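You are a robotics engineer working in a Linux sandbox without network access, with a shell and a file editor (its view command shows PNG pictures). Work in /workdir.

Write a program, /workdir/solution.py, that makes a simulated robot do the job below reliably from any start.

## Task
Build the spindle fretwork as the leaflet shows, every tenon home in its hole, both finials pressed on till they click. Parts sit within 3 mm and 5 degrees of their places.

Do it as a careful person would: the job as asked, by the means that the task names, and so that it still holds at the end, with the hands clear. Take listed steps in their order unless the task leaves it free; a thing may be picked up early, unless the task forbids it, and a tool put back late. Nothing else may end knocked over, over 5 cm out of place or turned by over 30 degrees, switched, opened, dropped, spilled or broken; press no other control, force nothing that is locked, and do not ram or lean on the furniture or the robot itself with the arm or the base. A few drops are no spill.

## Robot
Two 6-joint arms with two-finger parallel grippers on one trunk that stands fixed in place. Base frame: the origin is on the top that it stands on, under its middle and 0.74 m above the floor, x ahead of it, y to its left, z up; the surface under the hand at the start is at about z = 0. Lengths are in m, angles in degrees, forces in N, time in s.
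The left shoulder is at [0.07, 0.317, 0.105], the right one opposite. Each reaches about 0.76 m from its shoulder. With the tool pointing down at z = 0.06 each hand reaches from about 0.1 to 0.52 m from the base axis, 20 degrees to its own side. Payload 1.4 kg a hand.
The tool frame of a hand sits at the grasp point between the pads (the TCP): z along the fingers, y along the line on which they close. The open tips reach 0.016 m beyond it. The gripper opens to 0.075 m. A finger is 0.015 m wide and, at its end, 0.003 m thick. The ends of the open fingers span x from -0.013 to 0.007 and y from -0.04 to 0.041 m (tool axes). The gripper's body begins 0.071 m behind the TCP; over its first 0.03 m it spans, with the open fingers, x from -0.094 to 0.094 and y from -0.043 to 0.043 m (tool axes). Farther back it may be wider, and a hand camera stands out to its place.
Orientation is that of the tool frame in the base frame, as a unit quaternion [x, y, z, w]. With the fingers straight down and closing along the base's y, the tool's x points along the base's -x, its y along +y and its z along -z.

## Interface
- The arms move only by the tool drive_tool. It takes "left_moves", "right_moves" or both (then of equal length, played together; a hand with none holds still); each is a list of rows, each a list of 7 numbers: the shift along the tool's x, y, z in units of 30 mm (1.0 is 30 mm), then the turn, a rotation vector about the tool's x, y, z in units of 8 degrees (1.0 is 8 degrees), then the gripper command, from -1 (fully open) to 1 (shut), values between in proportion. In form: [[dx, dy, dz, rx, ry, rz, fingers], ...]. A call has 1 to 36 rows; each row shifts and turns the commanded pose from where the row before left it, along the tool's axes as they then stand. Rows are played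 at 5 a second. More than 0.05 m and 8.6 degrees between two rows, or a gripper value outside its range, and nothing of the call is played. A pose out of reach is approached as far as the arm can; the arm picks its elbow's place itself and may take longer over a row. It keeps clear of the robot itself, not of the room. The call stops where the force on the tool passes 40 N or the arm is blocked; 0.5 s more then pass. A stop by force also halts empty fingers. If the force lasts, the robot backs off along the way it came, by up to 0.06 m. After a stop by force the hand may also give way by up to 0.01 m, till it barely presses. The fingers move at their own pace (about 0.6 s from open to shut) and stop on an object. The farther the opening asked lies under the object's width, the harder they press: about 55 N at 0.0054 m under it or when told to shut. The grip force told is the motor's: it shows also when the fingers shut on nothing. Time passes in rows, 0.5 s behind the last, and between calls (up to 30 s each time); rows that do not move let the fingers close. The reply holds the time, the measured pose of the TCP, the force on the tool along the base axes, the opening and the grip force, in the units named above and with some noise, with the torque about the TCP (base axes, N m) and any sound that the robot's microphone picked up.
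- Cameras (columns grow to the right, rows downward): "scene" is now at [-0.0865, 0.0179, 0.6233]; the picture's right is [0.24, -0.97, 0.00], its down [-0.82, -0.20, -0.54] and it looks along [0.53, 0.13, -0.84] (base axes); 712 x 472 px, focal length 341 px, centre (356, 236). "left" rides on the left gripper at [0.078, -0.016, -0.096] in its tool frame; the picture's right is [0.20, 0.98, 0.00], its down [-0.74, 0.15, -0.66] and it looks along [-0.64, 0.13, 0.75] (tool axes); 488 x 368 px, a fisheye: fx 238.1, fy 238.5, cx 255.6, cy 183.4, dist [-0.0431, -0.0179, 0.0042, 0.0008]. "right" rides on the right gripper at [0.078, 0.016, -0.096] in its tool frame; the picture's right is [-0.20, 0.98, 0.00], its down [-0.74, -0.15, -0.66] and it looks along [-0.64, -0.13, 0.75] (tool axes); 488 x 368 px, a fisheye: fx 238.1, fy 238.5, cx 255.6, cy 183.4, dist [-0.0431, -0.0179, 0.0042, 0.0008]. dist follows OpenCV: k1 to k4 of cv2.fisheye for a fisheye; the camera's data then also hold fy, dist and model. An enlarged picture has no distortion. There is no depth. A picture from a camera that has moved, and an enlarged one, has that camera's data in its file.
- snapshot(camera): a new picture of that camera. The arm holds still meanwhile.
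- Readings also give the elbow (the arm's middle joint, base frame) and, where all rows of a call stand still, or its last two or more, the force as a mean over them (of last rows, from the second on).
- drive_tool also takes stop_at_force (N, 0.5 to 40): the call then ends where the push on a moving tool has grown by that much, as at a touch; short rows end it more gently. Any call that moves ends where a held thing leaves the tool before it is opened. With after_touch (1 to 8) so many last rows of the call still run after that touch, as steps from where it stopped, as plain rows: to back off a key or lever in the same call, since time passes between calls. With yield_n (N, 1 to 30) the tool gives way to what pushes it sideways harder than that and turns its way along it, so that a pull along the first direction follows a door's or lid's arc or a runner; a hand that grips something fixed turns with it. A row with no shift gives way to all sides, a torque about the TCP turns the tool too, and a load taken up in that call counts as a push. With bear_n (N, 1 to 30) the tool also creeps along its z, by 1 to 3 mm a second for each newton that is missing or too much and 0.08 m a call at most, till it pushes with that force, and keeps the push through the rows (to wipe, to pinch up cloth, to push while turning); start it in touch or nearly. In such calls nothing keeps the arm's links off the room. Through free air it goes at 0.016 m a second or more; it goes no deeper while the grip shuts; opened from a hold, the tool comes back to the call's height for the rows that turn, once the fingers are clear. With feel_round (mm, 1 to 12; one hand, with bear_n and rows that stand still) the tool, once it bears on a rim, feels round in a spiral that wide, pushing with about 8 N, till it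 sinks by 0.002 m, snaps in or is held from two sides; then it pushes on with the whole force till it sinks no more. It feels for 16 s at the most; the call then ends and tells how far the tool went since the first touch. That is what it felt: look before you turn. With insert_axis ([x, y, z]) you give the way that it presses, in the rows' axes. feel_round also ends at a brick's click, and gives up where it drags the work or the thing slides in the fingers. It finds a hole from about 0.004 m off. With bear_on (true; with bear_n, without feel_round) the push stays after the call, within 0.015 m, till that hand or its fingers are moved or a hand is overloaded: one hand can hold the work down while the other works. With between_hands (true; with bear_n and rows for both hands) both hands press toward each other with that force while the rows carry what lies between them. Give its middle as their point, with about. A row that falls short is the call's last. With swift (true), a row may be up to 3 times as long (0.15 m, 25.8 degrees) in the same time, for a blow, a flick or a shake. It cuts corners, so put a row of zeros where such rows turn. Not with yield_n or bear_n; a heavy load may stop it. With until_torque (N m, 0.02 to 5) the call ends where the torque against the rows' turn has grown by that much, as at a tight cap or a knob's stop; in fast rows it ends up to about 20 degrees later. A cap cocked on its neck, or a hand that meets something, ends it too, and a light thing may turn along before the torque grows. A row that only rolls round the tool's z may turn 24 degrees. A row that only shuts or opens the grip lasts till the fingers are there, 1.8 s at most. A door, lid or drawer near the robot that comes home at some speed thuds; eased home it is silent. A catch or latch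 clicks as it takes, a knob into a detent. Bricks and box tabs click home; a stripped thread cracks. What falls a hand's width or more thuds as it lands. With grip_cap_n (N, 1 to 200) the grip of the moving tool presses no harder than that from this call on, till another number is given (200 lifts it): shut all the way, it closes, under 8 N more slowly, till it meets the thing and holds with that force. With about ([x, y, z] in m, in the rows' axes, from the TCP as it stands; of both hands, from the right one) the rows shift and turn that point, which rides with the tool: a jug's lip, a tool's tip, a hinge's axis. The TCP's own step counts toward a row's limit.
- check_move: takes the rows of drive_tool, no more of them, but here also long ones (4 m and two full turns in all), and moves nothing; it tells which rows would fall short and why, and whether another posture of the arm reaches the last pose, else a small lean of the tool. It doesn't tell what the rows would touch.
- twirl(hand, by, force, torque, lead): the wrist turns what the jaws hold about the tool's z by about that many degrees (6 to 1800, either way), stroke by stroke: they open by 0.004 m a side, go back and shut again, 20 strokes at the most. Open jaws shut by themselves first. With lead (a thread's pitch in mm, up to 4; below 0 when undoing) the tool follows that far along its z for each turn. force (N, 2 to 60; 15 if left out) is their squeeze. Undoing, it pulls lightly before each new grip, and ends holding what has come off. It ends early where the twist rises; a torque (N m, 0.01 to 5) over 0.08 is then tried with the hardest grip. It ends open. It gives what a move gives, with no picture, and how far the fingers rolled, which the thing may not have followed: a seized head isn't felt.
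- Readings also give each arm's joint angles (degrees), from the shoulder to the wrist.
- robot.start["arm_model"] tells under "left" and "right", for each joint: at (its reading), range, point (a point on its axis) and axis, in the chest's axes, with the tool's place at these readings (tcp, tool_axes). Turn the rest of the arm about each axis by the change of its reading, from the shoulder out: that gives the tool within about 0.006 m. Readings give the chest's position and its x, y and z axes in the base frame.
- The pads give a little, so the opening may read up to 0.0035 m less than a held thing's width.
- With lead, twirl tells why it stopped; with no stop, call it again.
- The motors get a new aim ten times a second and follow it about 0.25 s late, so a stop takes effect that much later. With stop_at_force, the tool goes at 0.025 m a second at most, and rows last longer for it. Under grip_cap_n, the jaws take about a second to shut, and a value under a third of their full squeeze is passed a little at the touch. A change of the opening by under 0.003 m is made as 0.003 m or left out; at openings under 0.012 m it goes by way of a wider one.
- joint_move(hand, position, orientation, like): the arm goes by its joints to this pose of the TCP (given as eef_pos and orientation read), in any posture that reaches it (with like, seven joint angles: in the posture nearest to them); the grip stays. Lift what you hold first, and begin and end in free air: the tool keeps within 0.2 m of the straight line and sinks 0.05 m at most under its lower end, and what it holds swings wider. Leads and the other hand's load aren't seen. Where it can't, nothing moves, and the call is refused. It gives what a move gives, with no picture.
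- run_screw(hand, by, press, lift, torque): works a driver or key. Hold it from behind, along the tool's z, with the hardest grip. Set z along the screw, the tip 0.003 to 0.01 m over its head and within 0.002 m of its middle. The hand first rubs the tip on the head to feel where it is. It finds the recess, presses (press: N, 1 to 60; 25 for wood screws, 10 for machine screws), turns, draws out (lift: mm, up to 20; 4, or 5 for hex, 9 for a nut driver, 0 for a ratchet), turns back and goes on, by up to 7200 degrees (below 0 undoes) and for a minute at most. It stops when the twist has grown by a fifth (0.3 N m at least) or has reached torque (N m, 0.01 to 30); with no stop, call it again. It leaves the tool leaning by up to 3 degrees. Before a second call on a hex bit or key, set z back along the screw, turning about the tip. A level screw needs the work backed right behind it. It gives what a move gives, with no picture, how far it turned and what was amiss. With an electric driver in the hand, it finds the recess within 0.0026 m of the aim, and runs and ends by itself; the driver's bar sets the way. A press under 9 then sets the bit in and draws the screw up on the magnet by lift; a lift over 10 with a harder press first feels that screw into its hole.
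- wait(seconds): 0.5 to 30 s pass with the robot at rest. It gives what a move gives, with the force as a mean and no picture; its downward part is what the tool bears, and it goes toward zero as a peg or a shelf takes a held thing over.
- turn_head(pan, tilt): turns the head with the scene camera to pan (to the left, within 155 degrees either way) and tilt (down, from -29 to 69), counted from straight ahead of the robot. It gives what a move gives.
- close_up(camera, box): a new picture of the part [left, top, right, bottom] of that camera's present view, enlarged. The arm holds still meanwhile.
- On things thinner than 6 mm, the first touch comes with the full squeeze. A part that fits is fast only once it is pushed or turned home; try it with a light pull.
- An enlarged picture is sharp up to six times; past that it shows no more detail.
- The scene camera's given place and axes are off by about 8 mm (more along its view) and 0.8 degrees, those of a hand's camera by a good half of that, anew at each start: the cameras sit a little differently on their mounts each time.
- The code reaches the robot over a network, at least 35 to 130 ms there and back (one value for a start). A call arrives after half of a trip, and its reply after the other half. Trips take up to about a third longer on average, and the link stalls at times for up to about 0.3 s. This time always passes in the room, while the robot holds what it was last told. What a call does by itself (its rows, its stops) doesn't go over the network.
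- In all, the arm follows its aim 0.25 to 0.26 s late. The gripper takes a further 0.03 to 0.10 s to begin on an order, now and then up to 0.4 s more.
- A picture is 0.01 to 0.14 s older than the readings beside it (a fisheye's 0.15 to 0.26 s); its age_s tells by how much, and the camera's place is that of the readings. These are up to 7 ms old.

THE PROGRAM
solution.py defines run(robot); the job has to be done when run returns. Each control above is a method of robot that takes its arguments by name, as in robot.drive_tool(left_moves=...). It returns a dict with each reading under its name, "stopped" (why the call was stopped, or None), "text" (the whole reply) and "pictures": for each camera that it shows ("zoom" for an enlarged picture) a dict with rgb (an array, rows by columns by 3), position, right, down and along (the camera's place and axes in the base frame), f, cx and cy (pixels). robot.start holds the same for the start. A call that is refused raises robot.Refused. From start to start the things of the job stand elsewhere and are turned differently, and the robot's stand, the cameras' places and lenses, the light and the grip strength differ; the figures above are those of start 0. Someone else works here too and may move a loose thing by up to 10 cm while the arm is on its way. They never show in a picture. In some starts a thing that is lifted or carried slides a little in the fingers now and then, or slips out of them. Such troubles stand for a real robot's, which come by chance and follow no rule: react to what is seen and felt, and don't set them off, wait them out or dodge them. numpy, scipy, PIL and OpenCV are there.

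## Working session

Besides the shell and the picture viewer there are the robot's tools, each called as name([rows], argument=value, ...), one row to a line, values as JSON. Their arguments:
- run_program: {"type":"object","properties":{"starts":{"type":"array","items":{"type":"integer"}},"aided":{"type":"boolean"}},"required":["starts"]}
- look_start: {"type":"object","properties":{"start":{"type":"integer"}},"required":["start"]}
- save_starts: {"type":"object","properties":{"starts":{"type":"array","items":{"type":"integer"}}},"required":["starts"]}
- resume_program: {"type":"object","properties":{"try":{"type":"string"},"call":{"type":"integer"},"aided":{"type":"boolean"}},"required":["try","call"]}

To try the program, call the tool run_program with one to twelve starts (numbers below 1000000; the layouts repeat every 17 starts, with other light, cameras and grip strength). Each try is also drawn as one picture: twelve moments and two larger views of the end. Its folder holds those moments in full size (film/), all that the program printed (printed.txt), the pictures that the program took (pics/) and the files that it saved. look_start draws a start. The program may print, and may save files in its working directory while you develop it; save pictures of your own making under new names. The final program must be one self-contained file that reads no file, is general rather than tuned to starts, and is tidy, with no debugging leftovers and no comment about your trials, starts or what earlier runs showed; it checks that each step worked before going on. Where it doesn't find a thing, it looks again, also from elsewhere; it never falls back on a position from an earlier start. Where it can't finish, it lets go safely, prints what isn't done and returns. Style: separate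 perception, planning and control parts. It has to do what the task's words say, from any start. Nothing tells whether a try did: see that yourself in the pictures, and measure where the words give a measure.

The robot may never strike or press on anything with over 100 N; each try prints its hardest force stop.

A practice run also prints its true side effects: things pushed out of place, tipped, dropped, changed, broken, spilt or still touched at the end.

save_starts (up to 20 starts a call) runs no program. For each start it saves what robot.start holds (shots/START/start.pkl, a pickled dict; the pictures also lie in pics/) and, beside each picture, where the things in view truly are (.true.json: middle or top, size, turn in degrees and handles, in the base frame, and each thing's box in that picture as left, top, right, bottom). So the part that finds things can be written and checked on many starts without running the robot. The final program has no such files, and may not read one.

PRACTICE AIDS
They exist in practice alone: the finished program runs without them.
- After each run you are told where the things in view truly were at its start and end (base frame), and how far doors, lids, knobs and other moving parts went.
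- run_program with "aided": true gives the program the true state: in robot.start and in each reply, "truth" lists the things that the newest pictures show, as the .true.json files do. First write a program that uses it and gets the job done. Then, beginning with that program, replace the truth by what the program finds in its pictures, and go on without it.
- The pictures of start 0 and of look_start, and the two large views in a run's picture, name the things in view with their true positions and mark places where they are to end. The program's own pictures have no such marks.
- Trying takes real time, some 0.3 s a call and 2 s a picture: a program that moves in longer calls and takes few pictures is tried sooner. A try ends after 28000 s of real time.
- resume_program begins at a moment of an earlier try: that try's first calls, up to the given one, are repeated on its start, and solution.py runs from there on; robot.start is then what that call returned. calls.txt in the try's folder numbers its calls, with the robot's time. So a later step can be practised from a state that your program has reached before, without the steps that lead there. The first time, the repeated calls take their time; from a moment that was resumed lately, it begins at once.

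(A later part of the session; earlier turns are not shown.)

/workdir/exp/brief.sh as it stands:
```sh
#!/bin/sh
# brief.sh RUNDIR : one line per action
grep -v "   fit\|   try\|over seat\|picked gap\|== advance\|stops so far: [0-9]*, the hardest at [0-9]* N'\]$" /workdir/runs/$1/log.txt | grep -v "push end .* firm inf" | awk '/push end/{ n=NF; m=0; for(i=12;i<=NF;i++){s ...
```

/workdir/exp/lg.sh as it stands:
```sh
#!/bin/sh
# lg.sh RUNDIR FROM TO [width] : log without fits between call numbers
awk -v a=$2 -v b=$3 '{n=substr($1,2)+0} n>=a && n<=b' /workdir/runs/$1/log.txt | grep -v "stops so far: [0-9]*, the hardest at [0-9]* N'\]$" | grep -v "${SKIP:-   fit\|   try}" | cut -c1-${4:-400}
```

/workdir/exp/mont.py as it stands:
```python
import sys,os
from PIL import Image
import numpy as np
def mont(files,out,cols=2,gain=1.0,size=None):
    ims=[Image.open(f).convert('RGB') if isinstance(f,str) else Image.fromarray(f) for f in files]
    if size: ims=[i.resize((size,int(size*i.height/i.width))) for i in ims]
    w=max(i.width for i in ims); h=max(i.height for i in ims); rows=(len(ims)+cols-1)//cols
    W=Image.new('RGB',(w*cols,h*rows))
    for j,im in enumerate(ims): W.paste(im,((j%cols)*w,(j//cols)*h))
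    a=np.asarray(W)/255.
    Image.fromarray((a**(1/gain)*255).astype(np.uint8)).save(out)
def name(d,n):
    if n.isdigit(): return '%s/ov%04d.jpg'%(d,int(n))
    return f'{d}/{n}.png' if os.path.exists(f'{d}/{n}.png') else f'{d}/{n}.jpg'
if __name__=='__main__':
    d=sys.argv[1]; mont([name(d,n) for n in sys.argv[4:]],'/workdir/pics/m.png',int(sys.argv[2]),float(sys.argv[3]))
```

run_program(starts=[17,18,19,22,23,24,25,27,28,29,30,31], aided=true)

```text
start 17: the program ran to its end; ended at 1236 s after 693 calls; force stops 0; side effects: none; picture: runs/026_start17/film.png
truly, at the start (base frame, m): wide bottom rail middle [0.311, 0.213, 0.012], turned -89.0 degrees; dark end post middle [0.305, 0.436, 0.097], turned -91.0 degrees; low collar dowel middle [0.186, -0.058, 0.088], turned -87.0 degrees; turned spindle middle [0.437, 0.434, 0.088], turned -91.0 degrees; high collar dowel middle [0.318, -0.051, 0.088], turned -87.0 degrees; turned spindle middle [0.252, -0.055, 0.088], turned -87.0 degrees; low collar dowel middle [0.24, 0.437, 0.088], turned -91.0 degrees; dark end post middle [0.371, 0.435, 0.097], turned -91.0 degrees; drilled ball middle [0.473, 0.51, 0.013], turned 109.0 degrees; drilled ball middle [0.324, -0.166, 0.013], turned 67.0 degrees; drilled ball middle [0.162, 0.085, 0.013], turned 66.0 degrees; narrow top rail middle [0.465, 0.184, 0.009], turned -84.0 degrees; acorn finial middle [0.207, 0.026, 0.012], turned 179.0 degrees; acorn finial middle [0.397, 0.111, 0.012], turned 74.0 degrees; red twenty amp breaker middle [0.38, -0.275, 0.033], turned -90.0 degrees; yellow twenty five amp breaker middle [0.38, -0.33, 0.033], turned -90.0 degrees
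truly, at the end (base frame, m): wide bottom rail middle [0.311, 0.213, 0.012], turned -89.0 degrees; dark end post middle [0.309, 0.362, 0.095], turned -99.0 degrees; low collar dowel middle [0.309, 0.313, 0.086], turned -18.0 degrees; turned spindle middle [0.31, 0.262, 0.086], turned -116.0 degrees; high collar dowel middle [0.311, 0.212, 0.086], turned -58.0 degrees; turned spindle middle [0.311, 0.162, 0.086], turned -59.0 degrees; low collar dowel middle [0.312, 0.112, 0.086], turned -160.0 degrees; dark end post middle [0.312, 0.062, 0.095], turned -159.0 degrees; drilled ball middle [0.309, 0.313, 0.067], turned 90.0 degrees; drilled ball middle [0.311, 0.213, 0.109], turned 101.0 degrees; drilled ball middle [0.312, 0.112, 0.067], turned 128.0 degrees; narrow top rail middle [0.311, 0.212, 0.163], turned -89.0 degrees; acorn finial middle [0.309, 0.362, 0.193], turned -161.0 degrees; acorn finial middle [0.312, 0.062, 0.193], turned 137.0 degrees; lift crank wheel middle [0.08, 0.86, 0.277], turned to -0.0 degrees (shut 0.0, open 2880.0)
truly, parts that move: lift crank wheel turns from 0 (shut) to 2880 (open) degrees: -0 at the start, -0 to -0 on the way, -0 at the end
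Setback: the ball is not where it was.
The fretwork is built.
calls 693 pics 187 clock 1235 cpu 252

start 18: the program ran to its end; ended at 1257 s after 694 calls; force stops 0; side effects: none; picture: runs/026_start18/film.png
truly, at the start (base frame, m): wide bottom rail middle [0.282, 0.098, 0.012], turned -87.0 degrees; dark end post middle [0.35, 0.337, 0.097], turned -88.0 degrees; low collar dowel middle [0.279, -0.145, 0.088], turned -94.0 degrees; turned spindle middle [0.482, 0.342, 0.088], turned -88.0 degrees; high collar dowel middle [0.411, -0.155, 0.088], turned -94.0 degrees; turned spindle middle [0.345, -0.15, 0.088], turned -94.0 degrees; low collar dowel middle [0.284, 0.335, 0.088], turned -88.0 degrees; dark end post middle [0.416, 0.34, 0.097], turned -88.0 degrees; drilled ball middle [0.156, 0.064, 0.013], turned 77.0 degrees; drilled ball middle [0.472, 0.246, 0.013], turned -115.0 degrees; drilled ball middle [0.28, -0.228, 0.013], turned -144.0 degrees; narrow top rail middle [0.391, 0.086, 0.009], turned -83.0 degrees; acorn finial middle [0.111, 0.128, 0.012], turned 60.0 degrees; acorn finial middle [0.171, -0.005, 0.012], turned 173.0 degrees; red twenty amp breaker middle [0.38, -0.32, 0.033], turned -90.0 degrees; red twenty amp breaker middle [0.38, -0.375, 0.033], turned -90.0 degrees
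truly, at the end (base frame, m): wide bottom rail middle [0.282, 0.098, 0.012], turned -87.0 degrees; dark end post middle [0.289, -0.052, 0.095], turned -158.0 degrees; low collar dowel middle [0.278, 0.198, 0.086], turned -50.0 degrees; turned spindle middle [0.285, 0.048, 0.086], turned -137.0 degrees; high collar dowel middle [0.282, 0.098, 0.086], turned -59.0 degrees; turned spindle middle [0.28, 0.148, 0.086], turned -67.0 degrees; low collar dowel middle [0.287, -0.001, 0.086], turned -138.0 degrees; dark end post middle [0.275, 0.248, 0.095], turned -108.0 degrees; drilled ball middle [0.282, 0.098, 0.109], turned 62.0 degrees; drilled ball middle [0.278, 0.198, 0.067], turned -153.0 degrees; drilled ball middle [0.288, -0.001, 0.067], turned -103.0 degrees; narrow top rail middle [0.282, 0.098, 0.163], turned -87.0 degrees; acorn finial middle [0.289, -0.052, 0.193], turned 125.0 degrees; acorn finial middle [0.275, 0.248, 0.193], turned -108.0 degrees; red twenty amp breaker middle [0.265, -0.43, 0.033], turned -90.0 degrees
truly, parts that move: lift crank wheel turns from 0 (shut) to 2880 (open) degrees: -0 at the start, -0 to -0 on the way, -0 at the end; lift brake lever turns from 0 (shut) to 25 (open) degrees: -0 at the start, -0 to -0 on the way, -0 at the end
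The fretwork is built.
calls 694 pics 134 clock 1257 cpu 113

start 19: the program ran to its end; ended at 1257 s after 736 calls; force stops 0; side effects: none; picture: runs/026_start19/film.png
truly, at the start (base frame, m): wide bottom rail middle [0.359, 0.188, 0.012], turned -87.0 degrees; dark end post middle [0.335, 0.436, 0.097], turned -86.0 degrees; low collar dowel middle [0.334, -0.055, 0.088], turned -104.0 degrees; turned spindle middle [0.467, 0.445, 0.088], turned -86.0 degrees; high collar dowel middle [0.462, -0.087, 0.088], turned -104.0 degrees; turned spindle middle [0.398, -0.071, 0.088], turned -104.0 degrees; low collar dowel middle [0.269, 0.432, 0.088], turned -86.0 degrees; dark end post middle [0.401, 0.441, 0.097], turned -86.0 degrees; drilled ball middle [0.364, 0.512, 0.013], turned -178.0 degrees; drilled ball middle [0.223, 0.097, 0.013], turned 104.0 degrees; drilled ball middle [0.171, 0.133, 0.013], turned -15.0 degrees; narrow top rail middle [0.485, 0.183, 0.009], turned -86.0 degrees; acorn finial middle [0.143, 0.244, 0.012], turned -4.0 degrees; acorn finial middle [0.249, 0.218, 0.012], turned 18.0 degrees; red twenty amp breaker middle [0.38, -0.275, 0.033], turned -90.0 degrees; yellow twenty five amp breaker middle [0.38, -0.33, 0.033], turned -90.0 degrees
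truly, at the end (base frame, m): wide bottom rail middle [0.359, 0.19, 0.012], turned -88.0 degrees; dark end post middle [0.366, 0.04, 0.095], turned -142.0 degrees; low collar dowel middle [0.355, 0.29, 0.086], turned -14.0 degrees; turned spindle middle [0.361, 0.14, 0.086], turned -133.0 degrees; high collar dowel middle [0.359, 0.19, 0.087], turned -76.0 degrees; turned spindle middle [0.357, 0.24, 0.086], turned -72.0 degrees; low collar dowel middle [0.364, 0.09, 0.086], turned -134.0 degrees; dark end post middle [0.353, 0.339, 0.095], turned -109.0 degrees; drilled ball middle [0.355, 0.29, 0.067], turned 173.0 degrees; drilled ball middle [0.364, 0.09, 0.067], turned 61.0 degrees; drilled ball middle [0.359, 0.19, 0.11], turned 22.0 degrees; narrow top rail middle [0.359, 0.19, 0.163], turned -88.0 degrees; acorn finial middle [0.366, 0.04, 0.193], turned 135.0 degrees; acorn finial middle [0.353, 0.339, 0.193], turned 179.0 degrees; lift crank wheel middle [0.08, 0.86, 0.277], turned to -0.0 degrees (shut 0.0, open 2880.0)
truly, parts that move: lift crank wheel turns from 0 (shut) to 2880 (open) degrees: -0 at the start, -0 to -0 on the way, -0 at the end
Setback: the high dowel does not come clear.
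Setback: the high dowel is not in its place.
The fretwork is built.
calls 736 pics 164 clock 1257 cpu 126

start 22: the program ran to its end; ended at 1114 s after 657 calls; force stops 0; side effects: none; picture: runs/026_start22/film.png
truly, at the start (base frame, m): wide bottom rail middle [0.32, 0.19, 0.012], turned -90.0 degrees; dark end post middle [0.289, 0.454, 0.097], turned -87.0 degrees; low collar dowel middle [0.26, -0.074, 0.088], turned -90.0 degrees; turned spindle middle [0.421, 0.461, 0.088], turned -87.0 degrees; high collar dowel middle [0.392, -0.074, 0.088], turned -90.0 degrees; turned spindle middle [0.326, -0.074, 0.088], turned -90.0 degrees; low collar dowel middle [0.223, 0.45, 0.088], turned -87.0 degrees; dark end post middle [0.355, 0.457, 0.097], turned -87.0 degrees; drilled ball middle [0.143, 0.242, 0.013], turned -94.0 degrees; drilled ball middle [0.487, 0.228, 0.013], turned -20.0 degrees; drilled ball middle [0.097, 0.005, 0.013], turned -27.0 degrees; narrow top rail middle [0.411, 0.176, 0.009], turned 85.0 degrees; acorn finial middle [0.209, 0.051, 0.012], turned -111.0 degrees; acorn finial middle [0.236, 0.117, 0.012], turned -7.0 degrees; red twenty amp breaker middle [0.38, -0.275, 0.033], turned -90.0 degrees; yellow twenty five amp breaker middle [0.38, -0.33, 0.033], turned -90.0 degrees
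truly, at the end (base frame, m): wide bottom rail middle [0.32, 0.19, 0.012], turned -90.0 degrees; dark end post middle [0.32, 0.34, 0.095], turned -110.0 degrees; low collar dowel middle [0.32, 0.29, 0.086], turned -28.0 degrees; turned spindle middle [0.32, 0.14, 0.086], turned -137.0 degrees; high collar dowel middle [0.32, 0.19, 0.086], turned -60.0 degrees; turned spindle middle [0.32, 0.24, 0.086], turned -37.0 degrees; low collar dowel middle [0.32, 0.09, 0.086], turned -160.0 degrees; dark end post middle [0.32, 0.04, 0.095], turned -160.0 degrees; drilled ball middle [0.321, 0.29, 0.067], turned -89.0 degrees; drilled ball middle [0.32, 0.09, 0.067], turned -80.0 degrees; drilled ball middle [0.32, 0.19, 0.109], turned 114.0 degrees; narrow top rail middle [0.32, 0.19, 0.163], turned 90.0 degrees; acorn finial middle [0.32, 0.04, 0.193], turned 133.0 degrees; acorn finial middle [0.32, 0.34, 0.193], turned -179.0 degrees; lift crank wheel middle [0.08, 0.86, 0.277], turned to -0.0 degrees (shut 0.0, open 2880.0)
truly, parts that move: lift crank wheel turns from 0 (shut) to 2880 (open) degrees: -0 at the start, -0 to -0 on the way, -0 at the end
The fretwork is built.
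calls 657 pics 131 clock 1114 cpu 101

start 23: the program ran to its end; ended at 1238 s after 690 calls; force stops 0; side effects: none; picture: runs/026_start23/film.png
truly, at the start (base frame, m): wide bottom rail middle [0.318, 0.11, 0.012], turned -89.0 degrees; dark end post middle [0.406, 0.367, 0.097], turned -89.0 degrees; low collar dowel middle [0.152, -0.15, 0.088], turned -87.0 degrees; turned spindle middle [0.538, 0.37, 0.088], turned -89.0 degrees; high collar dowel middle [0.284, -0.143, 0.088], turned -87.0 degrees; turned spindle middle [0.218, -0.147, 0.088], turned -87.0 degrees; low collar dowel middle [0.34, 0.366, 0.088], turned -89.0 degrees; dark end post middle [0.472, 0.369, 0.097], turned -89.0 degrees; drilled ball middle [0.205, 0.278, 0.013], turned -93.0 degrees; drilled ball middle [0.193, 0.074, 0.013], turned 26.0 degrees; drilled ball middle [0.175, -0.031, 0.013], turned 105.0 degrees; narrow top rail middle [0.429, 0.056, 0.009], turned -92.0 degrees; acorn finial middle [0.49, 0.18, 0.012], turned -100.0 degrees; acorn finial middle [0.509, -0.168, 0.012], turned 149.0 degrees; red twenty amp breaker middle [0.38, -0.32, 0.033], turned -90.0 degrees; red twenty amp breaker middle [0.38, -0.375, 0.033], turned -90.0 degrees
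truly, at the end (base frame, m): wide bottom rail middle [0.321, 0.11, 0.012], turned -90.0 degrees; dark end post middle [0.323, -0.04, 0.095], turned -165.0 degrees; low collar dowel middle [0.321, 0.21, 0.086], turned -56.0 degrees; turned spindle middle [0.322, 0.06, 0.086], turned -73.0 degrees; high collar dowel middle [0.322, 0.11, 0.086], turned -44.0 degrees; turned spindle middle [0.321, 0.16, 0.086], turned -43.0 degrees; low collar dowel middle [0.323, 0.01, 0.086], turned -135.0 degrees; dark end post middle [0.32, 0.26, 0.095], turned -104.0 degrees; drilled ball middle [0.321, 0.21, 0.067], turned -165.0 degrees; drilled ball middle [0.323, 0.01, 0.067], turned 30.0 degrees; drilled ball middle [0.322, 0.11, 0.109], turned 150.0 degrees; narrow top rail middle [0.321, 0.11, 0.163], turned -89.0 degrees; acorn finial middle [0.323, -0.04, 0.193], turned 120.0 degrees; acorn finial middle [0.32, 0.26, 0.193], turned -110.0 degrees; lift crank wheel middle [0.08, 0.76, 0.277], turned to -0.0 degrees (shut 0.0, open 2880.0); red twenty amp breaker middle [0.265, -0.43, 0.033], turned -90.0 degrees
truly, parts that move: lift crank wheel turns from 0 (shut) to 2880 (open) degrees: -0 at the start, -0 to -0 on the way, -0 at the end
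The fretwork is built.
calls 690 pics 137 clock 1238 cpu 103

start 24: the program ran to its end; ended at 1269 s after 682 calls; force stops 0; side effects: none; picture: runs/026_start24/film.png
truly, at the start (base frame, m): wide bottom rail middle [0.305, 0.068, 0.012], turned -89.0 degrees; dark end post middle [0.344, 0.344, 0.097], turned -88.0 degrees; low collar dowel middle [0.293, -0.183, 0.088], turned -100.0 degrees; turned spindle middle [0.476, 0.349, 0.088], turned -88.0 degrees; high collar dowel middle [0.424, -0.205, 0.088], turned -100.0 degrees; turned spindle middle [0.359, -0.194, 0.088], turned -100.0 degrees; low collar dowel middle [0.278, 0.342, 0.088], turned -88.0 degrees; dark end post middle [0.41, 0.346, 0.097], turned -88.0 degrees; drilled ball middle [0.114, -0.028, 0.013], turned -109.0 degrees; drilled ball middle [0.087, 0.126, 0.013], turned 38.0 degrees; drilled ball middle [0.22, -0.092, 0.013], turned 92.0 degrees; narrow top rail middle [0.399, 0.111, 0.009], turned -86.0 degrees; acorn finial middle [0.206, 0.092, 0.012], turned -161.0 degrees; acorn finial middle [0.152, 0.247, 0.012], turned -87.0 degrees; red twenty amp breaker middle [0.38, -0.32, 0.033], turned -90.0 degrees; red twenty amp breaker middle [0.38, -0.375, 0.033], turned -90.0 degrees
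truly, at the end (base frame, m): wide bottom rail middle [0.305, 0.068, 0.012], turned -89.0 degrees; dark end post middle [0.307, -0.082, 0.095], turned -160.0 degrees; low collar dowel middle [0.306, -0.033, 0.086], turned -81.0 degrees; turned spindle middle [0.306, 0.018, 0.086], turned -139.0 degrees; high collar dowel middle [0.304, 0.068, 0.086], turned -59.0 degrees; turned spindle middle [0.303, 0.118, 0.086], turned -58.0 degrees; low collar dowel middle [0.303, 0.167, 0.086], turned -132.0 degrees; dark end post middle [0.302, 0.218, 0.095], turned -120.0 degrees; drilled ball middle [0.306, -0.033, 0.067], turned -136.0 degrees; drilled ball middle [0.303, 0.168, 0.067], turned -13.0 degrees; drilled ball middle [0.304, 0.068, 0.109], turned 73.0 degrees; narrow top rail middle [0.304, 0.068, 0.163], turned -89.0 degrees; acorn finial middle [0.302, 0.218, 0.193], turned 153.0 degrees; acorn finial middle [0.307, -0.082, 0.193], turned 121.0 degrees; red twenty amp breaker middle [0.265, -0.43, 0.033], turned -90.0 degrees
truly, parts that move: lift crank wheel turns from 0 (shut) to 2880 (open) degrees: -0 at the start, -0 to -0 on the way, -0 at the end; lift brake lever turns from 0 (shut) to 25 (open) degrees: -0 at the start, -0 to -0 on the way, -0 at the end
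The fretwork is built.
calls 682 pics 133 clock 1269 cpu 127

start 25: the program ran to its end; ended at 1326 s after 727 calls; force stops 0; side effects: none; picture: runs/026_start25/film.png
truly, at the start (base frame, m): wide bottom rail middle [0.309, 0.097, 0.012], turned -107.0 degrees; dark end post middle [0.284, 0.346, 0.097], turned -89.0 degrees; low collar dowel middle [0.287, -0.144, 0.088], turned -87.0 degrees; turned spindle middle [0.416, 0.347, 0.088], turned -89.0 degrees; high collar dowel middle [0.418, -0.138, 0.088], turned -87.0 degrees; turned spindle middle [0.353, -0.141, 0.088], turned -87.0 degrees; low collar dowel middle [0.218, 0.345, 0.088], turned -89.0 degrees; dark end post middle [0.35, 0.346, 0.097], turned -89.0 degrees; drilled ball middle [0.162, -0.02, 0.013], turned 78.0 degrees; drilled ball middle [0.532, 0.093, 0.013], turned -85.0 degrees; drilled ball middle [0.533, 0.029, 0.013], turned 53.0 degrees; narrow top rail middle [0.448, 0.119, 0.009], turned -84.0 degrees; acorn finial middle [0.155, 0.231, 0.012], turned -42.0 degrees; acorn finial middle [0.14, -0.075, 0.012], turned -149.0 degrees; red twenty amp breaker middle [0.38, -0.32, 0.033], turned -90.0 degrees; red twenty amp breaker middle [0.38, -0.375, 0.033], turned -90.0 degrees
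truly, at the end (base frame, m): wide bottom rail middle [0.309, 0.097, 0.012], turned -107.0 degrees; dark end post middle [0.354, 0.24, 0.095], turned -118.0 degrees; low collar dowel middle [0.339, 0.193, 0.086], turned -33.0 degrees; turned spindle middle [0.294, 0.049, 0.086], turned -152.0 degrees; high collar dowel middle [0.31, 0.097, 0.086], turned -82.0 degrees; turned spindle middle [0.325, 0.145, 0.086], turned -46.0 degrees; low collar dowel middle [0.28, 0.002, 0.086], turned -152.0 degrees; dark end post middle [0.264, -0.046, 0.095], turned -159.0 degrees; drilled ball middle [0.28, 0.002, 0.067], turned 50.0 degrees; drilled ball middle [0.34, 0.193, 0.067], turned -55.0 degrees; drilled ball middle [0.31, 0.097, 0.109], turned 25.0 degrees; narrow top rail middle [0.309, 0.098, 0.163], turned -108.0 degrees; acorn finial middle [0.354, 0.24, 0.193], turned -118.0 degrees; acorn finial middle [0.264, -0.046, 0.193], turned 134.0 degrees; lift crank wheel middle [0.08, 0.76, 0.277], turned to -0.0 degrees (shut 0.0, open 2880.0); red twenty amp breaker middle [0.265, -0.43, 0.033], turned -90.0 degrees
truly, parts that move: lift crank wheel turns from 0 (shut) to 2880 (open) degrees: -0 at the start, -0 to -0 on the way, -0 at the end
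Setback: the high dowel does not come clear.
The fretwork is built.
calls 727 pics 154 clock 1326 cpu 136

start 27: the program ran to its end; ended at 1286 s after 757 calls; force stops 0; side effects: none; picture: runs/026_start27/film.png
truly, at the start (base frame, m): wide bottom rail middle [0.346, 0.067, 0.012], turned -95.0 degrees; dark end post middle [0.368, 0.355, 0.097], turned -101.0 degrees; low collar dowel middle [0.289, -0.173, 0.088], turned -95.0 degrees; turned spindle middle [0.497, 0.329, 0.088], turned -101.0 degrees; high collar dowel middle [0.42, -0.185, 0.088], turned -95.0 degrees; turned spindle middle [0.354, -0.179, 0.088], turned -95.0 degrees; low collar dowel middle [0.303, 0.368, 0.088], turned -101.0 degrees; dark end post middle [0.432, 0.342, 0.097], turned -101.0 degrees; drilled ball middle [0.087, 0.134, 0.013], turned -78.0 degrees; drilled ball middle [0.262, 0.175, 0.013], turned 162.0 degrees; drilled ball middle [0.192, 0.108, 0.013], turned -50.0 degrees; narrow top rail middle [0.481, 0.081, 0.009], turned -97.0 degrees; acorn finial middle [0.219, 0.025, 0.012], turned 124.0 degrees; acorn finial middle [0.225, 0.295, 0.012], turned 134.0 degrees; red twenty amp breaker middle [0.38, -0.32, 0.033], turned -90.0 degrees; red twenty amp breaker middle [0.38, -0.375, 0.033], turned -90.0 degrees
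truly, at the end (base frame, m): wide bottom rail middle [0.346, 0.067, 0.012], turned -95.0 degrees; dark end post middle [0.333, -0.082, 0.095], turned -164.0 degrees; low collar dowel middle [0.355, 0.166, 0.086], turned -59.0 degrees; turned spindle middle [0.342, 0.017, 0.086], turned -154.0 degrees; high collar dowel middle [0.347, 0.066, 0.086], turned -54.0 degrees; turned spindle middle [0.351, 0.116, 0.086], turned -75.0 degrees; low collar dowel middle [0.337, -0.032, 0.086], turned -175.0 degrees; dark end post middle [0.36, 0.216, 0.095], turned -124.0 degrees; drilled ball middle [0.356, 0.166, 0.067], turned 38.0 degrees; drilled ball middle [0.347, 0.066, 0.109], turned 146.0 degrees; drilled ball middle [0.337, -0.032, 0.067], turned -66.0 degrees; narrow top rail middle [0.346, 0.067, 0.163], turned -95.0 degrees; acorn finial middle [0.333, -0.082, 0.193], turned -134.0 degrees; acorn finial middle [0.36, 0.216, 0.193], turned 155.0 degrees; lift crank wheel middle [0.08, 0.76, 0.277], turned to -0.0 degrees (shut 0.0, open 2880.0)
truly, parts that move: lift crank wheel turns from 0 (shut) to 2880 (open) degrees: -0 at the start, -0 to -0 on the way, -0 at the end
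Setback: the low dowel does not come clear.
The fretwork is built.
calls 757 pics 158 clock 1286 cpu 110

start 28: the program ran to its end; ended at 1345 s after 743 calls; force stops 0; side effects: none; picture: runs/026_start28/film.png
truly, at the start (base frame, m): wide bottom rail middle [0.28, 0.071, 0.012], turned -95.0 degrees; dark end post middle [0.283, 0.364, 0.097], turned -87.0 degrees; low collar dowel middle [0.177, -0.194, 0.088], turned -95.0 degrees; turned spindle middle [0.415, 0.37, 0.088], turned -87.0 degrees; high collar dowel middle [0.308, -0.205, 0.088], turned -95.0 degrees; turned spindle middle [0.242, -0.2, 0.088], turned -95.0 degrees; low collar dowel middle [0.217, 0.36, 0.088], turned -87.0 degrees; dark end post middle [0.349, 0.367, 0.097], turned -87.0 degrees; drilled ball middle [0.419, 0.233, 0.013], turned -158.0 degrees; drilled ball middle [0.118, 0.059, 0.013], turned 26.0 degrees; drilled ball middle [0.196, -0.082, 0.013], turned 86.0 degrees; narrow top rail middle [0.494, 0.086, 0.009], turned -85.0 degrees; acorn finial middle [0.153, 0.165, 0.012], turned -132.0 degrees; acorn finial middle [0.383, 0.159, 0.012], turned -125.0 degrees; red twenty amp breaker middle [0.38, -0.32, 0.033], turned -90.0 degrees; red twenty amp breaker middle [0.38, -0.375, 0.033], turned -90.0 degrees
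truly, at the end (base frame, m): wide bottom rail middle [0.28, 0.071, 0.012], turned -95.0 degrees; dark end post middle [0.293, 0.221, 0.095], turned -124.0 degrees; low collar dowel middle [0.271, -0.029, 0.086], turned -86.0 degrees; turned spindle middle [0.275, 0.021, 0.086], turned -148.0 degrees; high collar dowel middle [0.28, 0.071, 0.086], turned -51.0 degrees; turned spindle middle [0.284, 0.121, 0.086], turned -55.0 degrees; low collar dowel middle [0.288, 0.171, 0.086], turned -140.0 degrees; dark end post middle [0.267, -0.078, 0.095], turned -157.0 degrees; drilled ball middle [0.288, 0.171, 0.067], turned 161.0 degrees; drilled ball middle [0.271, -0.029, 0.067], turned 7.0 degrees; drilled ball middle [0.28, 0.071, 0.109], turned 101.0 degrees; narrow top rail middle [0.279, 0.071, 0.163], turned -95.0 degrees; acorn finial middle [0.267, -0.078, 0.193], turned 112.0 degrees; acorn finial middle [0.293, 0.221, 0.193], turned -107.0 degrees; lift crank wheel middle [0.08, 0.76, 0.277], turned to -0.0 degrees (shut 0.0, open 2880.0); red twenty amp breaker middle [0.265, -0.43, 0.033], turned -90.0 degrees
truly, parts that move: lift crank wheel turns from 0 (shut) to 2880 (open) degrees: -0 at the start, -0 to -0 on the way, -0 at the end
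The fretwork is built.
calls 743 pics 144 clock 1345 cpu 139

start 29: the program ran to its end; ended at 935 s after 514 calls; force stops 0; side effects: fret rail is still touched; picture: runs/026_start29/film.png
truly, at the start (base frame, m): wide bottom rail middle [0.349, 0.072, 0.012], turned -93.0 degrees; dark end post middle [0.337, 0.341, 0.097], turned -94.0 degrees; low collar dowel middle [0.19, -0.154, 0.088], turned -90.0 degrees; turned spindle middle [0.469, 0.331, 0.088], turned -94.0 degrees; high collar dowel middle [0.322, -0.154, 0.088], turned -90.0 degrees; turned spindle middle [0.256, -0.154, 0.088], turned -90.0 degrees; low collar dowel middle [0.272, 0.346, 0.088], turned -94.0 degrees; dark end post middle [0.403, 0.336, 0.097], turned -94.0 degrees; drilled ball middle [0.221, 0.154, 0.013], turned -11.0 degrees; drilled ball middle [0.109, 0.167, 0.013], turned 79.0 degrees; drilled ball middle [0.219, -0.006, 0.013], turned -61.0 degrees; narrow top rail middle [0.436, 0.106, 0.009], turned -90.0 degrees; acorn finial middle [0.493, -0.022, 0.012], turned 108.0 degrees; acorn finial middle [0.374, -0.226, 0.012], turned 55.0 degrees; red twenty amp breaker middle [0.38, -0.32, 0.033], turned -90.0 degrees; red twenty amp breaker middle [0.38, -0.375, 0.033], turned -90.0 degrees
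truly, at the end (base frame, m): wide bottom rail middle [0.348, 0.072, 0.012], turned -93.0 degrees; dark end post middle [0.34, -0.078, 0.095], turned -154.0 degrees; low collar dowel middle [0.354, 0.172, 0.086], turned -35.0 degrees; turned spindle middle [0.346, 0.022, 0.086], turned -145.0 degrees; high collar dowel middle [0.348, 0.072, 0.086], turned -74.0 degrees; turned spindle middle [0.351, 0.122, 0.086], turned -53.0 degrees; low collar dowel middle [0.343, -0.028, 0.086], turned -144.0 degrees; dark end post middle [0.357, 0.222, 0.095], turned -114.0 degrees; drilled ball middle [0.349, 0.072, 0.109], turned -24.0 degrees; drilled ball middle [0.355, 0.172, 0.067], turned 174.0 degrees; drilled ball middle [0.343, -0.028, 0.067], turned -69.0 degrees; narrow top rail middle [0.434, 0.107, 0.017], turned -90.0 degrees; acorn finial middle [0.493, -0.022, 0.012], turned 108.0 degrees; acorn finial middle [0.374, -0.226, 0.012], turned 55.0 degrees; fretwork leaflet middle [0.663, 0.148, 0.133], turned -87.0 degrees; drilled offcut middle [0.37, 0.339, 0.013], turned -94.0 degrees
truly, parts that move: lift crank wheel turns from 0 (shut) to 2880 (open) degrees: -0 at the start, -0 to -0 on the way, -0 at the end; lift brake lever turns from 0 (shut) to 25 (open) degrees: -0 at the start, -0 to -0 on the way, -0 at the end
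 in starts), key=lambda fit: fit.merit)
  File "solution.py", line 670, in <genexpr>
    return max((refine(view, shape, expected, cov, T, screens, leeway) for T in starts), key=lambda fit: fit.merit)
                ~~~~~~^^^^^^^^^^^^^^^^^^^^^^^^^^^^^^^^^^^^^^^^^^^^^^^^
  File "solution.py", line 632, in refine
    trace = Trace(view, shape, T, screens)
  File "solution.py", line 527, in __init__
    points, tangents, outward, kinds = shape.contour(eye, max(pitch / self.scale, shape.reach / 120))
    ^^^^^^^^^^^^^^^^^^^^^^^^^^^^^^^^
ValueError: not enough values to unpack (expected 4, got 0)

calls 514 pics 98 clock 935 cpu 87

start 30: the program ran to its end; ended at 1112 s after 601 calls; force stops 0; side effects: none; picture: runs/026_start30/film.png
truly, at the start (base frame, m): wide bottom rail middle [0.309, 0.116, 0.012], turned -93.0 degrees; dark end post middle [0.421, 0.357, 0.097], turned -93.0 degrees; low collar dowel middle [0.242, -0.175, 0.088], turned -90.0 degrees; turned spindle middle [0.553, 0.35, 0.088], turned -93.0 degrees; high collar dowel middle [0.374, -0.176, 0.088], turned -90.0 degrees; turned spindle middle [0.308, -0.176, 0.088], turned -90.0 degrees; low collar dowel middle [0.355, 0.361, 0.088], turned -93.0 degrees; dark end post middle [0.487, 0.354, 0.097], turned -93.0 degrees; drilled ball middle [0.207, 0.173, 0.013], turned -76.0 degrees; drilled ball middle [0.128, 0.226, 0.013], turned 104.0 degrees; drilled ball middle [0.198, 0.094, 0.013], turned -7.0 degrees; narrow top rail middle [0.49, 0.108, 0.009], turned -96.0 degrees; acorn finial middle [0.407, -0.068, 0.012], turned -78.0 degrees; acorn finial middle [0.241, -0.109, 0.012], turned 15.0 degrees; red twenty amp breaker middle [0.38, -0.32, 0.033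], turned -90.0 degrees; red twenty amp breaker middle [0.38, -0.375, 0.033], turned -90.0 degrees
truly, at the end (base frame, m): wide bottom rail middle [0.309, 0.116, 0.012], turned -93.0 degrees; dark end post middle [0.301, -0.034, 0.095], turned -162.0 degrees; low collar dowel middle [0.314, 0.216, 0.086], turned -43.0 degrees; turned spindle middle [0.306, 0.066, 0.086], turned -146.0 degrees; high collar dowel middle [0.309, 0.115, 0.086], turned -87.0 degrees; turned spindle middle [0.311, 0.166, 0.086], turned -63.0 degrees; low collar dowel middle [0.303, 0.016, 0.086], turned -157.0 degrees; dark end post middle [0.316, 0.265, 0.095], turned -103.0 degrees; drilled ball middle [0.309, 0.116, 0.109], turned -79.0 degrees; drilled ball middle [0.115, 0.248, 0.013], turned 87.0 degrees; drilled ball middle [0.304, 0.016, 0.067], turned -22.0 degrees; narrow top rail middle [0.49, 0.108, 0.009], turned -96.0 degrees; acorn finial middle [0.407, -0.068, 0.012], turned -78.0 degrees; acorn finial middle [0.241, -0.109, 0.012], turned 15.0 degrees; lift crank wheel middle [0.08, 0.76, 0.277], turned to -0.0 degrees (shut 0.0, open 2880.0)
truly, parts that move: lift crank wheel turns from 0 (shut) to 2880 (open) degrees: -0 at the start, -0 to -0 on the way, -0 at the end
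Setback: the high dowel does not come clear.
Setback: the high dowel is not in its place.
Setback: no high dowel is to be found.
Setback: the fingers missed the ball.
Setback: the fingers missed the ball.
Setback: the fingers missed the ball.
Not done: the ball at hole 6, the top rail at hole 4, the finial at hole 1, the finial at hole 7
calls 601 pics 174 clock 1112 cpu 155

start 31: the program ran to its end; ended at 1217 s after 712 calls; force stops 0; side effects: none; picture: runs/026_start31/film.png
truly, at the start (base frame, m): wide bottom rail middle [0.337, 0.111, 0.012], turned -89.0 degrees; dark end post middle [0.379, 0.354, 0.097], turned -94.0 degrees; low collar dowel middle [0.236, -0.15, 0.088], turned -90.0 degrees; turned spindle middle [0.51, 0.346, 0.088], turned -94.0 degrees; high collar dowel middle [0.368, -0.149, 0.088], turned -90.0 degrees; turned spindle middle [0.302, -0.15, 0.088], turned -90.0 degrees; low collar dowel middle [0.313, 0.359, 0.088], turned -94.0 degrees; dark end post middle [0.444, 0.35, 0.097], turned -94.0 degrees; drilled ball middle [0.232, 0.363, 0.013], turned -89.0 degrees; drilled ball middle [0.206, 0.061, 0.013], turned 66.0 degrees; drilled ball middle [0.24, 0.238, 0.013], turned 30.0 degrees; narrow top rail middle [0.472, 0.103, 0.009], turned -84.0 degrees; acorn finial middle [0.123, 0.151, 0.012], turned -48.0 degrees; acorn finial middle [0.482, -0.256, 0.012], turned 54.0 degrees; red twenty amp breaker middle [0.38, -0.32, 0.033], turned -90.0 degrees; red twenty amp breaker middle [0.38, -0.375, 0.033], turned -90.0 degrees
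truly, at the end (base frame, m): wide bottom rail middle [0.337, 0.111, 0.012], turned -89.0 degrees; dark end post middle [0.339, -0.039, 0.095], turned -158.0 degrees; low collar dowel middle [0.335, 0.211, 0.086], turned -37.0 degrees; turned spindle middle [0.337, 0.061, 0.086], turned -141.0 degrees; high collar dowel middle [0.337, 0.111, 0.086], turned -71.0 degrees; turned spindle middle [0.335, 0.161, 0.086], turned -59.0 degrees; low collar dowel middle [0.338, 0.011, 0.086], turned -156.0 degrees; dark end post middle [0.334, 0.261, 0.095], turned -110.0 degrees; drilled ball middle [0.335, 0.211, 0.067], turned 167.0 degrees; drilled ball middle [0.338, 0.011, 0.067], turned 59.0 degrees; drilled ball middle [0.337, 0.111, 0.109], turned 2.0 degrees; narrow top rail middle [0.337, 0.111, 0.163], turned -89.0 degrees; acorn finial middle [0.339, -0.039, 0.193], turned 121.0 degrees; acorn finial middle [0.334, 0.261, 0.193], turned 15.0 degrees; lift crank wheel middle [0.08, 0.76, 0.277], turned to -0.0 degrees (shut 0.0, open 2880.0)
truly, parts that move: lift crank wheel turns from 0 (shut) to 2880 (open) degrees: -0 at the start, -0 to -0 on the way, -0 at the end; lift brake lever turns from 0 (shut) to 25 (open) degrees: -0 at the start, -0 to -0 on the way, -0 at the end
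Setback: the finial is not where it was.
The fretwork is built.
calls 712 pics 149 clock 1217 cpu 115
```

```bash
cd /workdir; cp -r src src_v4
for s in 19 25 27 30; do echo "=== $s"; n=$(grep -m1 "does not come clear" runs/026_start$s/log.txt | sed 's/#\([0-9]*\).*/\1/'); SKIP=xxxx sh exp/lg.sh 026_start$s $((n-14)) $n 110 | grep -v "fit . \(rack\|spindle\|post\)" | tail -19; done
```

```text
=== 19
#228    fit l bottom rail q0.97 n89 s0 d0.4/0.2 
#228    try l low dowel q0.85 n178 s1 o0.95 [359.4 293.6  24.3]  
#228   judge left low dowel True h [0.1] tip [ 0.2 -1. ] home True  TRUE [354. 288.  86.] tilt 0
#228 == advance high dowel 4 t=384
#228 pick left high dowel tilt38 w10 merit -4.1 at [466.1 -82.1  87.9]
#230    fit l high dowel q0.84 n196 s8 d1.2/0.2 
#232    fit l high dowel q0.85 n196 s4 d0.8/0.3 
#236    fit l high dowel q0.81 n171 s1 d2.0/0.6 
#238    fit l high dowel q0.83 n171 s0 d0.2/0.0 
#240    fit l high dowel q0.82 n171 s0 d0.1/0.1 
#240 TROUBLE in pick the high dowel does not come clear
#240 == get_ready
=== 25
#276    fit l bottom rail q0.97 n83 s1 d0.6/0.4 
#276    try l low dowel q0.84 n192 s1 o0.96 [339.7 185.5  24.8]  
#276   judge left low dowel True h [0.2] tip [ 0.5 -2.3] home True  TRUE [340. 192.  86.] tilt 0
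#276 == advance high dowel 4 t=443
#276 pick left high dowel tilt38 w10 merit -3.9 at [ 418.5 -145.9   88. ]
#278    fit l high dowel q0.91 n188 s0 d0.3/0.1 
#280    fit l high dowel q0.91 n194 s2 d0.8/0.2 
#285    fit l high dowel q0.92 n170 s1 d1.0/0.6 
#287    fit l high dowel q0.92 n172 s0 d0.1/0.1 
#288    fit l high dowel q0.92 n172 s0 d0.0/0.0 
#288 TROUBLE in pick the high dowel does not come clear
#288 == get_ready
=== 27
#251   push end 0.0 firm 4 most 22 -> -1.1 | 10.7:3N(0,0;0) 10.2:2N(0,0;0) 10.2:6N(-0,0;0) 9.8:5N(-0,0;0) 9.8:
#254    fit l bottom rail q0.96 n69 s3 d1.4/0.3 
#254    try l low dowel q0.74 n174 s3 o0.96 [333.3 -41.1  24.4]  
#254   judge left low dowel True h [0.] tip [0.5 0.2] home True  TRUE [337. -32.  86.] tilt 0
#254 == advance low dowel 6 t=408
#254 pick left low dowel tilt30 w10 merit -3.5 at [ 284.7 -181.9   88.1]
#256    fit l high dowel q0.86 n114 s4 d0.6/0.4 
#256    fit l low dowel q0.79 n196 s4 d0.7/0.3 
#258    fit l high dowel q0.85 n114 s1 d0.2/0.2 
#258    fit l low dowel q0.78 n196 s2 d0.4/0.2 
#262    fit l low dowel q0.76 n177 s1 d1.5/0.6 
#264    fit l low dowel q0.76 n174 s1 d0.2/0.3 
#265    fit l low dowel q0.76 n174 s0 d0.1/0.1 
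#265 TROUBLE in pick the low dowel does not come clear
#265 == get_ready
=== 30
#240    fit l bottom rail q0.99 n97 s1 d1.2/0.1 
#240    try l low dowel q0.84 n162 s0 o0.93 [309.7 216.2  24. ]  
#240   judge left low dowel True h [0.] tip [ 0.1 -0.9] home True  TRUE [314. 216.  86.] tilt 0
#240 == advance high dowel 4 t=386
#240 pick left high dowel tilt38 w10 merit -4.1 at [ 372.1 -175.5   88. ]
#242    fit l high dowel q0.87 n192 s0 d0.3/0.0 
#244    fit l high dowel q0.89 n198 s1 d0.3/0.2 
#250    fit l high dowel q0.85 n176 s1 d1.7/0.4 
#252    fit l high dowel q0.83 n173 s0 d0.1/0.1 
#253    fit l high dowel q0.82 n173 s0 d0.1/0.0 
#253 TROUBLE in pick the high dowel does not come clear
#253 == get_ready
```

```bash
cd /workdir; sh exp/brief.sh 026_start30 170 | awk -F'[# ]' '$2>=253' | grep -v "judge scene.*home True\|== review\| open \|search {}" | cut -c1-150; echo; sh exp/brief.sh 026_start19 170 | awk -F'[# ]' '$2>=240 && $2<330' | grep -v "judge scene.*home True\|== review\| open \|search {}" | cut -c1-150
```

```text
#253 TROUBLE in pick the high dowel does not come clear
#253 == get_ready
#266 RESULT bott 4, post 3, low  4, spin 3, high 5, spin 4, low  3, post 5, ball 4, ball 5, ball 4, top  5, fini 3, fini 2, rack 5
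#266 put left high dowel tilt38 w10 merit -0.8 at [189.5 426.9 239.2] -> [304.8 116.4  24. ]
#284   push 0.0 -> 12.1 steps 5 max 6
#287   judge left high dowel True h [13.3] tip [-0.8 -1.4] home False  TRUE [310. 115.  99.] tilt 0
#287 press left high dowel tilt11 w10 merit -0.1 at [305.9 116.2  99.2]
#289   judge left high dowel True h [13.6] tip [-0.9 -1.5] home False  TRUE [310. 115.  99.] tilt 0
#310   push 0.0 -> 1.4 steps 17 max 21
#313   judge left high dowel False h [13.7] tip [-1.  -1.6] home False  TRUE [310. 115.  86.] tilt 1
#314   judge scene high dowel False h [13.7] tip [-1.  -1.6] home False  TRUE [310. 115.  86.] tilt 1
#314 press left high dowel tilt11 w10 merit -0.1 at [305.6 123.2  99.6]
#316   judge left high dowel False h [13.7] tip [-1.  -1.6] home False  TRUE [310. 115.  86.] tilt 1
#317   judge scene high dowel False h [13.7] tip [-1.  -1.6] home False  TRUE [310. 115.  86.] tilt 1
#317 TROUBLE in press the high dowel is not in its place
#317 == get_ready
#329   judge scene post False h [-0.1] tip [-0.6 -0.1] home False  TRUE [301. -34.  95.] tilt 0
#329   judge scene post False h [-0.2] tip [ 0.1 -0.4] home False  TRUE [316. 265.  95.] tilt 0
#329   judge scene spindle False h [-0.1] tip [-0.8 -0.9] home False  TRUE [306.  66.  86.] tilt 0
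#329   judge scene spindle False h [0.2] tip [-0.4 -0.4] home False  TRUE [311. 166.  86.] tilt 0
#329   judge scene low dowel False h [0.1] tip [0.  0.2] home False  TRUE [303.  16.  86.] tilt 0
#329   judge scene low dowel False h [0.2] tip [-0.  -0.6] home False  TRUE [314. 216.  86.] tilt 0
#329   judge scene high dowel False h [0.] tip [0. 0.] home False  TRUE [310. 115.  86.] tilt 1
#332   judge left post True h [-0.2] tip [-1.  0.] home True  TRUE [301. -34.  95.] tilt 0
#334   judge left post True h [-0.1] tip [-1.3 -0.6] home True  TRUE [316. 265.  95.] tilt 0
#336   judge left spindle True h [-0.1] tip [-0.9 -1.2] home True  TRUE [306.  66.  86.] tilt 0
#338   judge left spindle None h [0.3] tip [-0.4 -0.4] home False  TRUE [311. 166.  86.] tilt 0
#341   judge left low dowel True h [-0.] tip [ 0.2 -0.1] home True  TRUE [303.  16.  86.] tilt 0
#343   judge left low dowel True h [0.1] tip [ 0.  -0.7] home True  TRUE [314. 216.  86.] tilt 0
#343 search {'high dowel': 0}
#369 learn right
#381 cal right off [ 0.2  1.  -0.3 -1.3 -0.5  5.1] [0.4 0.3 0.8 0.7 0.2 0.3] mount [ 3.7 -6.1  2.6 -0.3 -0.2  0.3] [0.4 0.6 0.6]
#397 RESULT bott 4, post 2, low  4, spin 3, MISSING high collar dowel [0.31, 0.115, 0.086], spin 4, low  2, post 5, ball 4, ball 4, ball 3, top  5, fi
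#397 TROUBLE in advance no high dowel is to be found
#397 == get_ready
#408 RESULT bott 4, post 2, low  4, spin 3, high 4, spin 4, low  2, post 4, ball 4, ball 4, ball 3, top  5, fini 3, fini 2
#408 pick left ball tilt25 w29 merit -1.9 at [194.6  93.8  13. ]
#419 put left ball tilt25 w29 merit -1.1 at [195.3  93.3  26.2] -> [300.8  17.   67. ]
#450   push 68.0 -> 66.3 steps 20 max 12
#453   judge left ball True h [66.5] tip  home False  TRUE [304.  16. 133.] tilt 1
#453 press left ball tilt34 w12 merit -3.0 at [301.7  17.3 133.6]
#456   judge left ball True h [66.3] tip  home False  TRUE [304.  16. 133.] tilt 1
#484   push 0.0 -> 1.2 steps 23 max 19
#487   judge left ball True h [-0.4] tip  home True  TRUE [304.  16.  67.] tilt 0
#487 pick left ball tilt20 w29 merit -2.2 at [203.2 173.5  12.9]
#496 put left ball tilt20 w29 merit -1.0 at [203.4 174.7  25.3] -> [306.1 115.5 109.1]
#517   push 26.0 -> 24.1 steps 8 max 1
#520   judge left ball True h [-0.4] tip  home True  TRUE [311. 115. 109.] tilt 1
#520 move_aside ball 
#522 pick right ball tilt25 w29 merit -2.2 at [123.7 225.2  13. ]
#529 !! ["right hand out of reach, approached as far as the arm can: row 1 (row 1: the arm would meet the robot's body; short by 0.005 m and 0.0 degre
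#530 !! ["right hand out of reach, approached as far as the arm can: row 1 (row 1: the arm would meet the robot's body; short by 0.005 m and 0.0 degre
#531 !! ["right hand out of reach, approached as far as the arm can: row 1 (row 1: the arm would meet the robot's body; short by 0.005 m and 0.0 degre
#532 !! ["right hand out of reach, approached as far as the arm can: row 1 (row 1: the arm would meet the robot's body; short by 0.005 m and 0.0 degre
#533 TROUBLE in pick the fingers missed the ball
#533 == get_ready
#545   judge scene high dowel True h [0.3] tip [-1.5 -2.9] home False  TRUE [310. 115.  86.] tilt 1
#545 RESULT bott 4, post 2, low  4, spin 3, high 3, spin 4, low  2, post 4, ball 4, ball 4, ball 3, top  5, fini 3, fini 2
#545 press left high dowel tilt11 w10 merit -0.2 at [306.6 115.9  86.2]
#549   judge left high dowel True h [0.1] tip [-1.5 -3.3] home False  TRUE [310. 115.  86.] tilt 1
#562   push 0.0 -> 1.5 steps 6 max 9
#565   judge left high dowel True h [0.2] tip [-0.3 -0.8] home True  TRUE [309. 115.  86.] tilt 0
#565 move_aside ball 
#567 pick right ball tilt36 w29 merit -2.8 at [116.9 237.9  13. ]
#571 !! ["right hand out of reach, approached as far as the arm can: row 3 (row 3: the arm would meet the robot's body; short by 0.007 m and 0.0 degre
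#573 !! ["right hand out of reach, approached as far as the arm can: row 1 (row 1: the arm would meet the robot's body; short by 0.006 m and 0.0 degre
#574 !! ["right hand out of reach, approached as far as the arm can: row 1 (row 1: the arm would meet the robot's body; short by 0.005 m and 0.0 degre
#575 !! ["right hand out of reach, approached as far as the arm can: row 1 (row 1: the arm would meet the robot's body; short by 0.005 m and 0.0 degre
#576 !! ["right hand out of reach, approached as far as the arm can: row 1 (row 1: the arm would meet the robot's body; short by 0.004 m and 0.0 degre
#577 TROUBLE in pick the fingers missed the ball
#577 == get_ready
#588 RESULT bott 4, post 3, low  4, spin 3, high 4, spin 4, low  2, post 5, ball 4, ball 4, ball 3, top  5, fini 3, fini 2
#588 move_aside ball 
#588 pick right ball tilt36 w29 merit -6.1 at [116.9 238.   13. ]
#594 !! ["right hand out of reach, approached as far as the arm can: row 1 (row 1: the arm would meet the robot's body; short by 0.004 m and 0.0 degre
#595 !! ["right hand out of reach, approached as far as the arm can: row 1 (row 1: the arm would meet the robot's body; short by 0.004 m and 0.0 degre
#596 !! ["right hand out of reach, approached as far as the arm can: row 1 (row 1: the arm would meet the robot's body; short by 0.004 m and 0.0 degre
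#597 !! ["right hand out of reach, approached as far as the arm can: row 1 (row 1: the arm would meet the robot's body; short by 0.004 m and 0.0 degre
#598 TROUBLE in pick the fingers missed the ball

#240 TROUBLE in pick the high dowel does not come clear
#240 == get_ready
#252 RESULT bott 8, post 8, low  8, spin 8, high 11, spin 8, low  8, post 9, ball 8, ball 8, ball 9, top  7, fini 9, fini 8, rack 9
#252 put left high dowel tilt38 w10 merit -0.8 at [181.6 463.3 270.3] -> [364.6 193.7  24. ]
#285   push 0.0 -> -2.2 steps 19 max 17
#288   judge left high dowel False h [-3.5] tip [-4.3 -1.8] home False  TRUE [363. 186.  87.] tilt 4
#289   judge scene high dowel None h [-3.5] tip [-4.  -1.6] home False  TRUE [363. 186.  87.] tilt 4
#289 press left high dowel tilt11 w10 merit -0.2 at [367.2 191.4  82.4]
#291   judge left high dowel False h [-3.5] tip [-4.  -1.7] home False  TRUE [363. 186.  87.] tilt 4
#292   judge scene high dowel None h [-3.5] tip [-3.9 -1.7] home False  TRUE [363. 186.  87.] tilt 4
#292 TROUBLE in press the high dowel is not in its place
#292 == get_ready
#304   judge scene low dowel True h [4.5] tip [ 7.4 -8.2] home False  TRUE [359. 294.  89.] tilt 5
#304   judge scene high dowel True h [0.4] tip [ 6.6 -3.4] home False  TRUE [360. 192.  87.] tilt 3
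#304 RESULT bott 8, post 8, low  7, spin 8, high 9, spin 9, low  8, post 9, ball 8, ball 8, ball 9, top  7, fini 9, fini 8
#304 press left low dowel tilt11 w10 merit -0.3 at [364.1 298.5  90.2]
#307   judge left low dowel True h [5.4] tip [ 7.8 -7. ] home False  TRUE [359. 294.  89.] tilt 5
#322   push 0.0 -> 4.8 steps 10 max 14
#325   judge left low dowel True h [0.2] tip [-0.8 -7.2] home False  TRUE [358. 289.  86.] tilt 3
#325 press left low dowel tilt11 w10 merit -0.2 at [363.8 294.8  86.1]
#327   judge left low dowel True h [0.3] tip [-0.8 -7.2] home False  TRUE [358. 289.  86.] tilt 3
```

```bash
cd /workdir; SKIP=xxxx sh exp/lg.sh 026_start30 310 314 170 | cut -c1-230; SKIP=xxxx sh exp/lg.sh 026_start30 318 328 110 | head -24; echo; SKIP=xxxx sh exp/lg.sh 026_start29 505 515 120 | head -12; python3 exp/mont.py runs/026_start30 3 1 289 313 329
```

```text
#310   push end 0.0 firm 5 most 29 -> 1.4 | 13.8:8N(0,-1;1) 13.4:10N(1,-0;0) 13.1:12N(1,-0;0) 13.0:15N(-1,-0;0) 12.5:16N(-2,1;0) 10.9:15N(-5,4;2) 10.0:14N(-7,4;2) 8.1:17N
#313    fit l bottom rail q0.76 n90 s13 d6.0/0.3 
#313    fit l spindle q0.12 n184 s2 d0.3/0.2 NO
#313    fit l spindle+ q0.25 n182 s28 d3.4/1.3 NO
#313    fit l spindle q0.11 n188 s4 d0.6/0.3 NO
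#313    fit l spindle+ q0.81 n186 s278 d6.1/0.5 NO
#313    fit l low dowel q0.17 n110 s15 d1.5/0.4 NO
#313    fit l low dowel+ q0.67 n98 s165 d7.4/4.1 NO
#313    try l high dowel q0.19 n200 s21 o0.96 [304.3 117.5  34.7]  NO
#313   judge left high dowel False h [13.7] tip [-1.  -1.6] home False  TRUE [310. 115.  86.] tilt 1
#314    fit s bottom rail q0.81 n111 s24 d4.8/0.2 
#314    fit s spindle q0.05 n228 s0 d0.2/0.0 NO
#314    fit s spindle+ q0.19 n228 s47 d5.0/2.0 NO
#314    fit s spindle q0.07 n121 s3 d0.7/0.1 NO
#314    fit s spindle+ q0.23 n145 s12 d4.2/2.9 NO
#314    fit s low dowel q0.07 n238 s3 d0.6/0.2 NO
#314    fit s low dowel+ q0.17 n238 s45 d5.1/2.2 NO
#314    try s high dowel q0.16 n210 s21 o0.83 [304.8 123.7  38.7]  NO
#314   judge scene high dowel False h [13.7] tip [-1.  -1.6] home False  TRUE [310. 115.  86.] tilt 1
#314 == advance high dowel 4 t=493
#314 press left high dowel tilt11 w10 merit -0.1 at [305.6 123.2  99.6]
#320    fit s bottom rail q0.61 n223 s13 d1.2/0.1 
#321    fit s top rail q0.99 n308 s0 d0.0/0.0 
#322    fit s rack q0.86 n246 s0 d0.1/0.1 
#323    fit s rack q0.82 n234 s0 d0.1/0.1 
#324    fit s ball q0.99 n110 s0 d0.1/0.1 
#325    fit s ball q0.99 n115 s0 d0.1/0.1 
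#326    fit s ball q0.99 n107 s0 d0.1/0.1 
#327    fit s finial q0.84 n171 s0 d0.1/0.1 
#328    fit s finial q0.70 n67 s0 d0.1/0.2 
#328 search {}
#328 == review

#508    fit l top rail q0.88 n216 s1 d0.7/0.2 
#510    fit l top rail q0.65 n235 s1 d0.4/0.1 
#514    fit l top rail q0.49 n153 s1 d0.3/0.5 NO
#514    fit l top rail+ q0.49 n153 s1 d0.3/0.5 NO
#514    fit l top rail+ q0.49 n153 s0 d0.3/0.6 NO
#514 Traceback (most recent call last):
```

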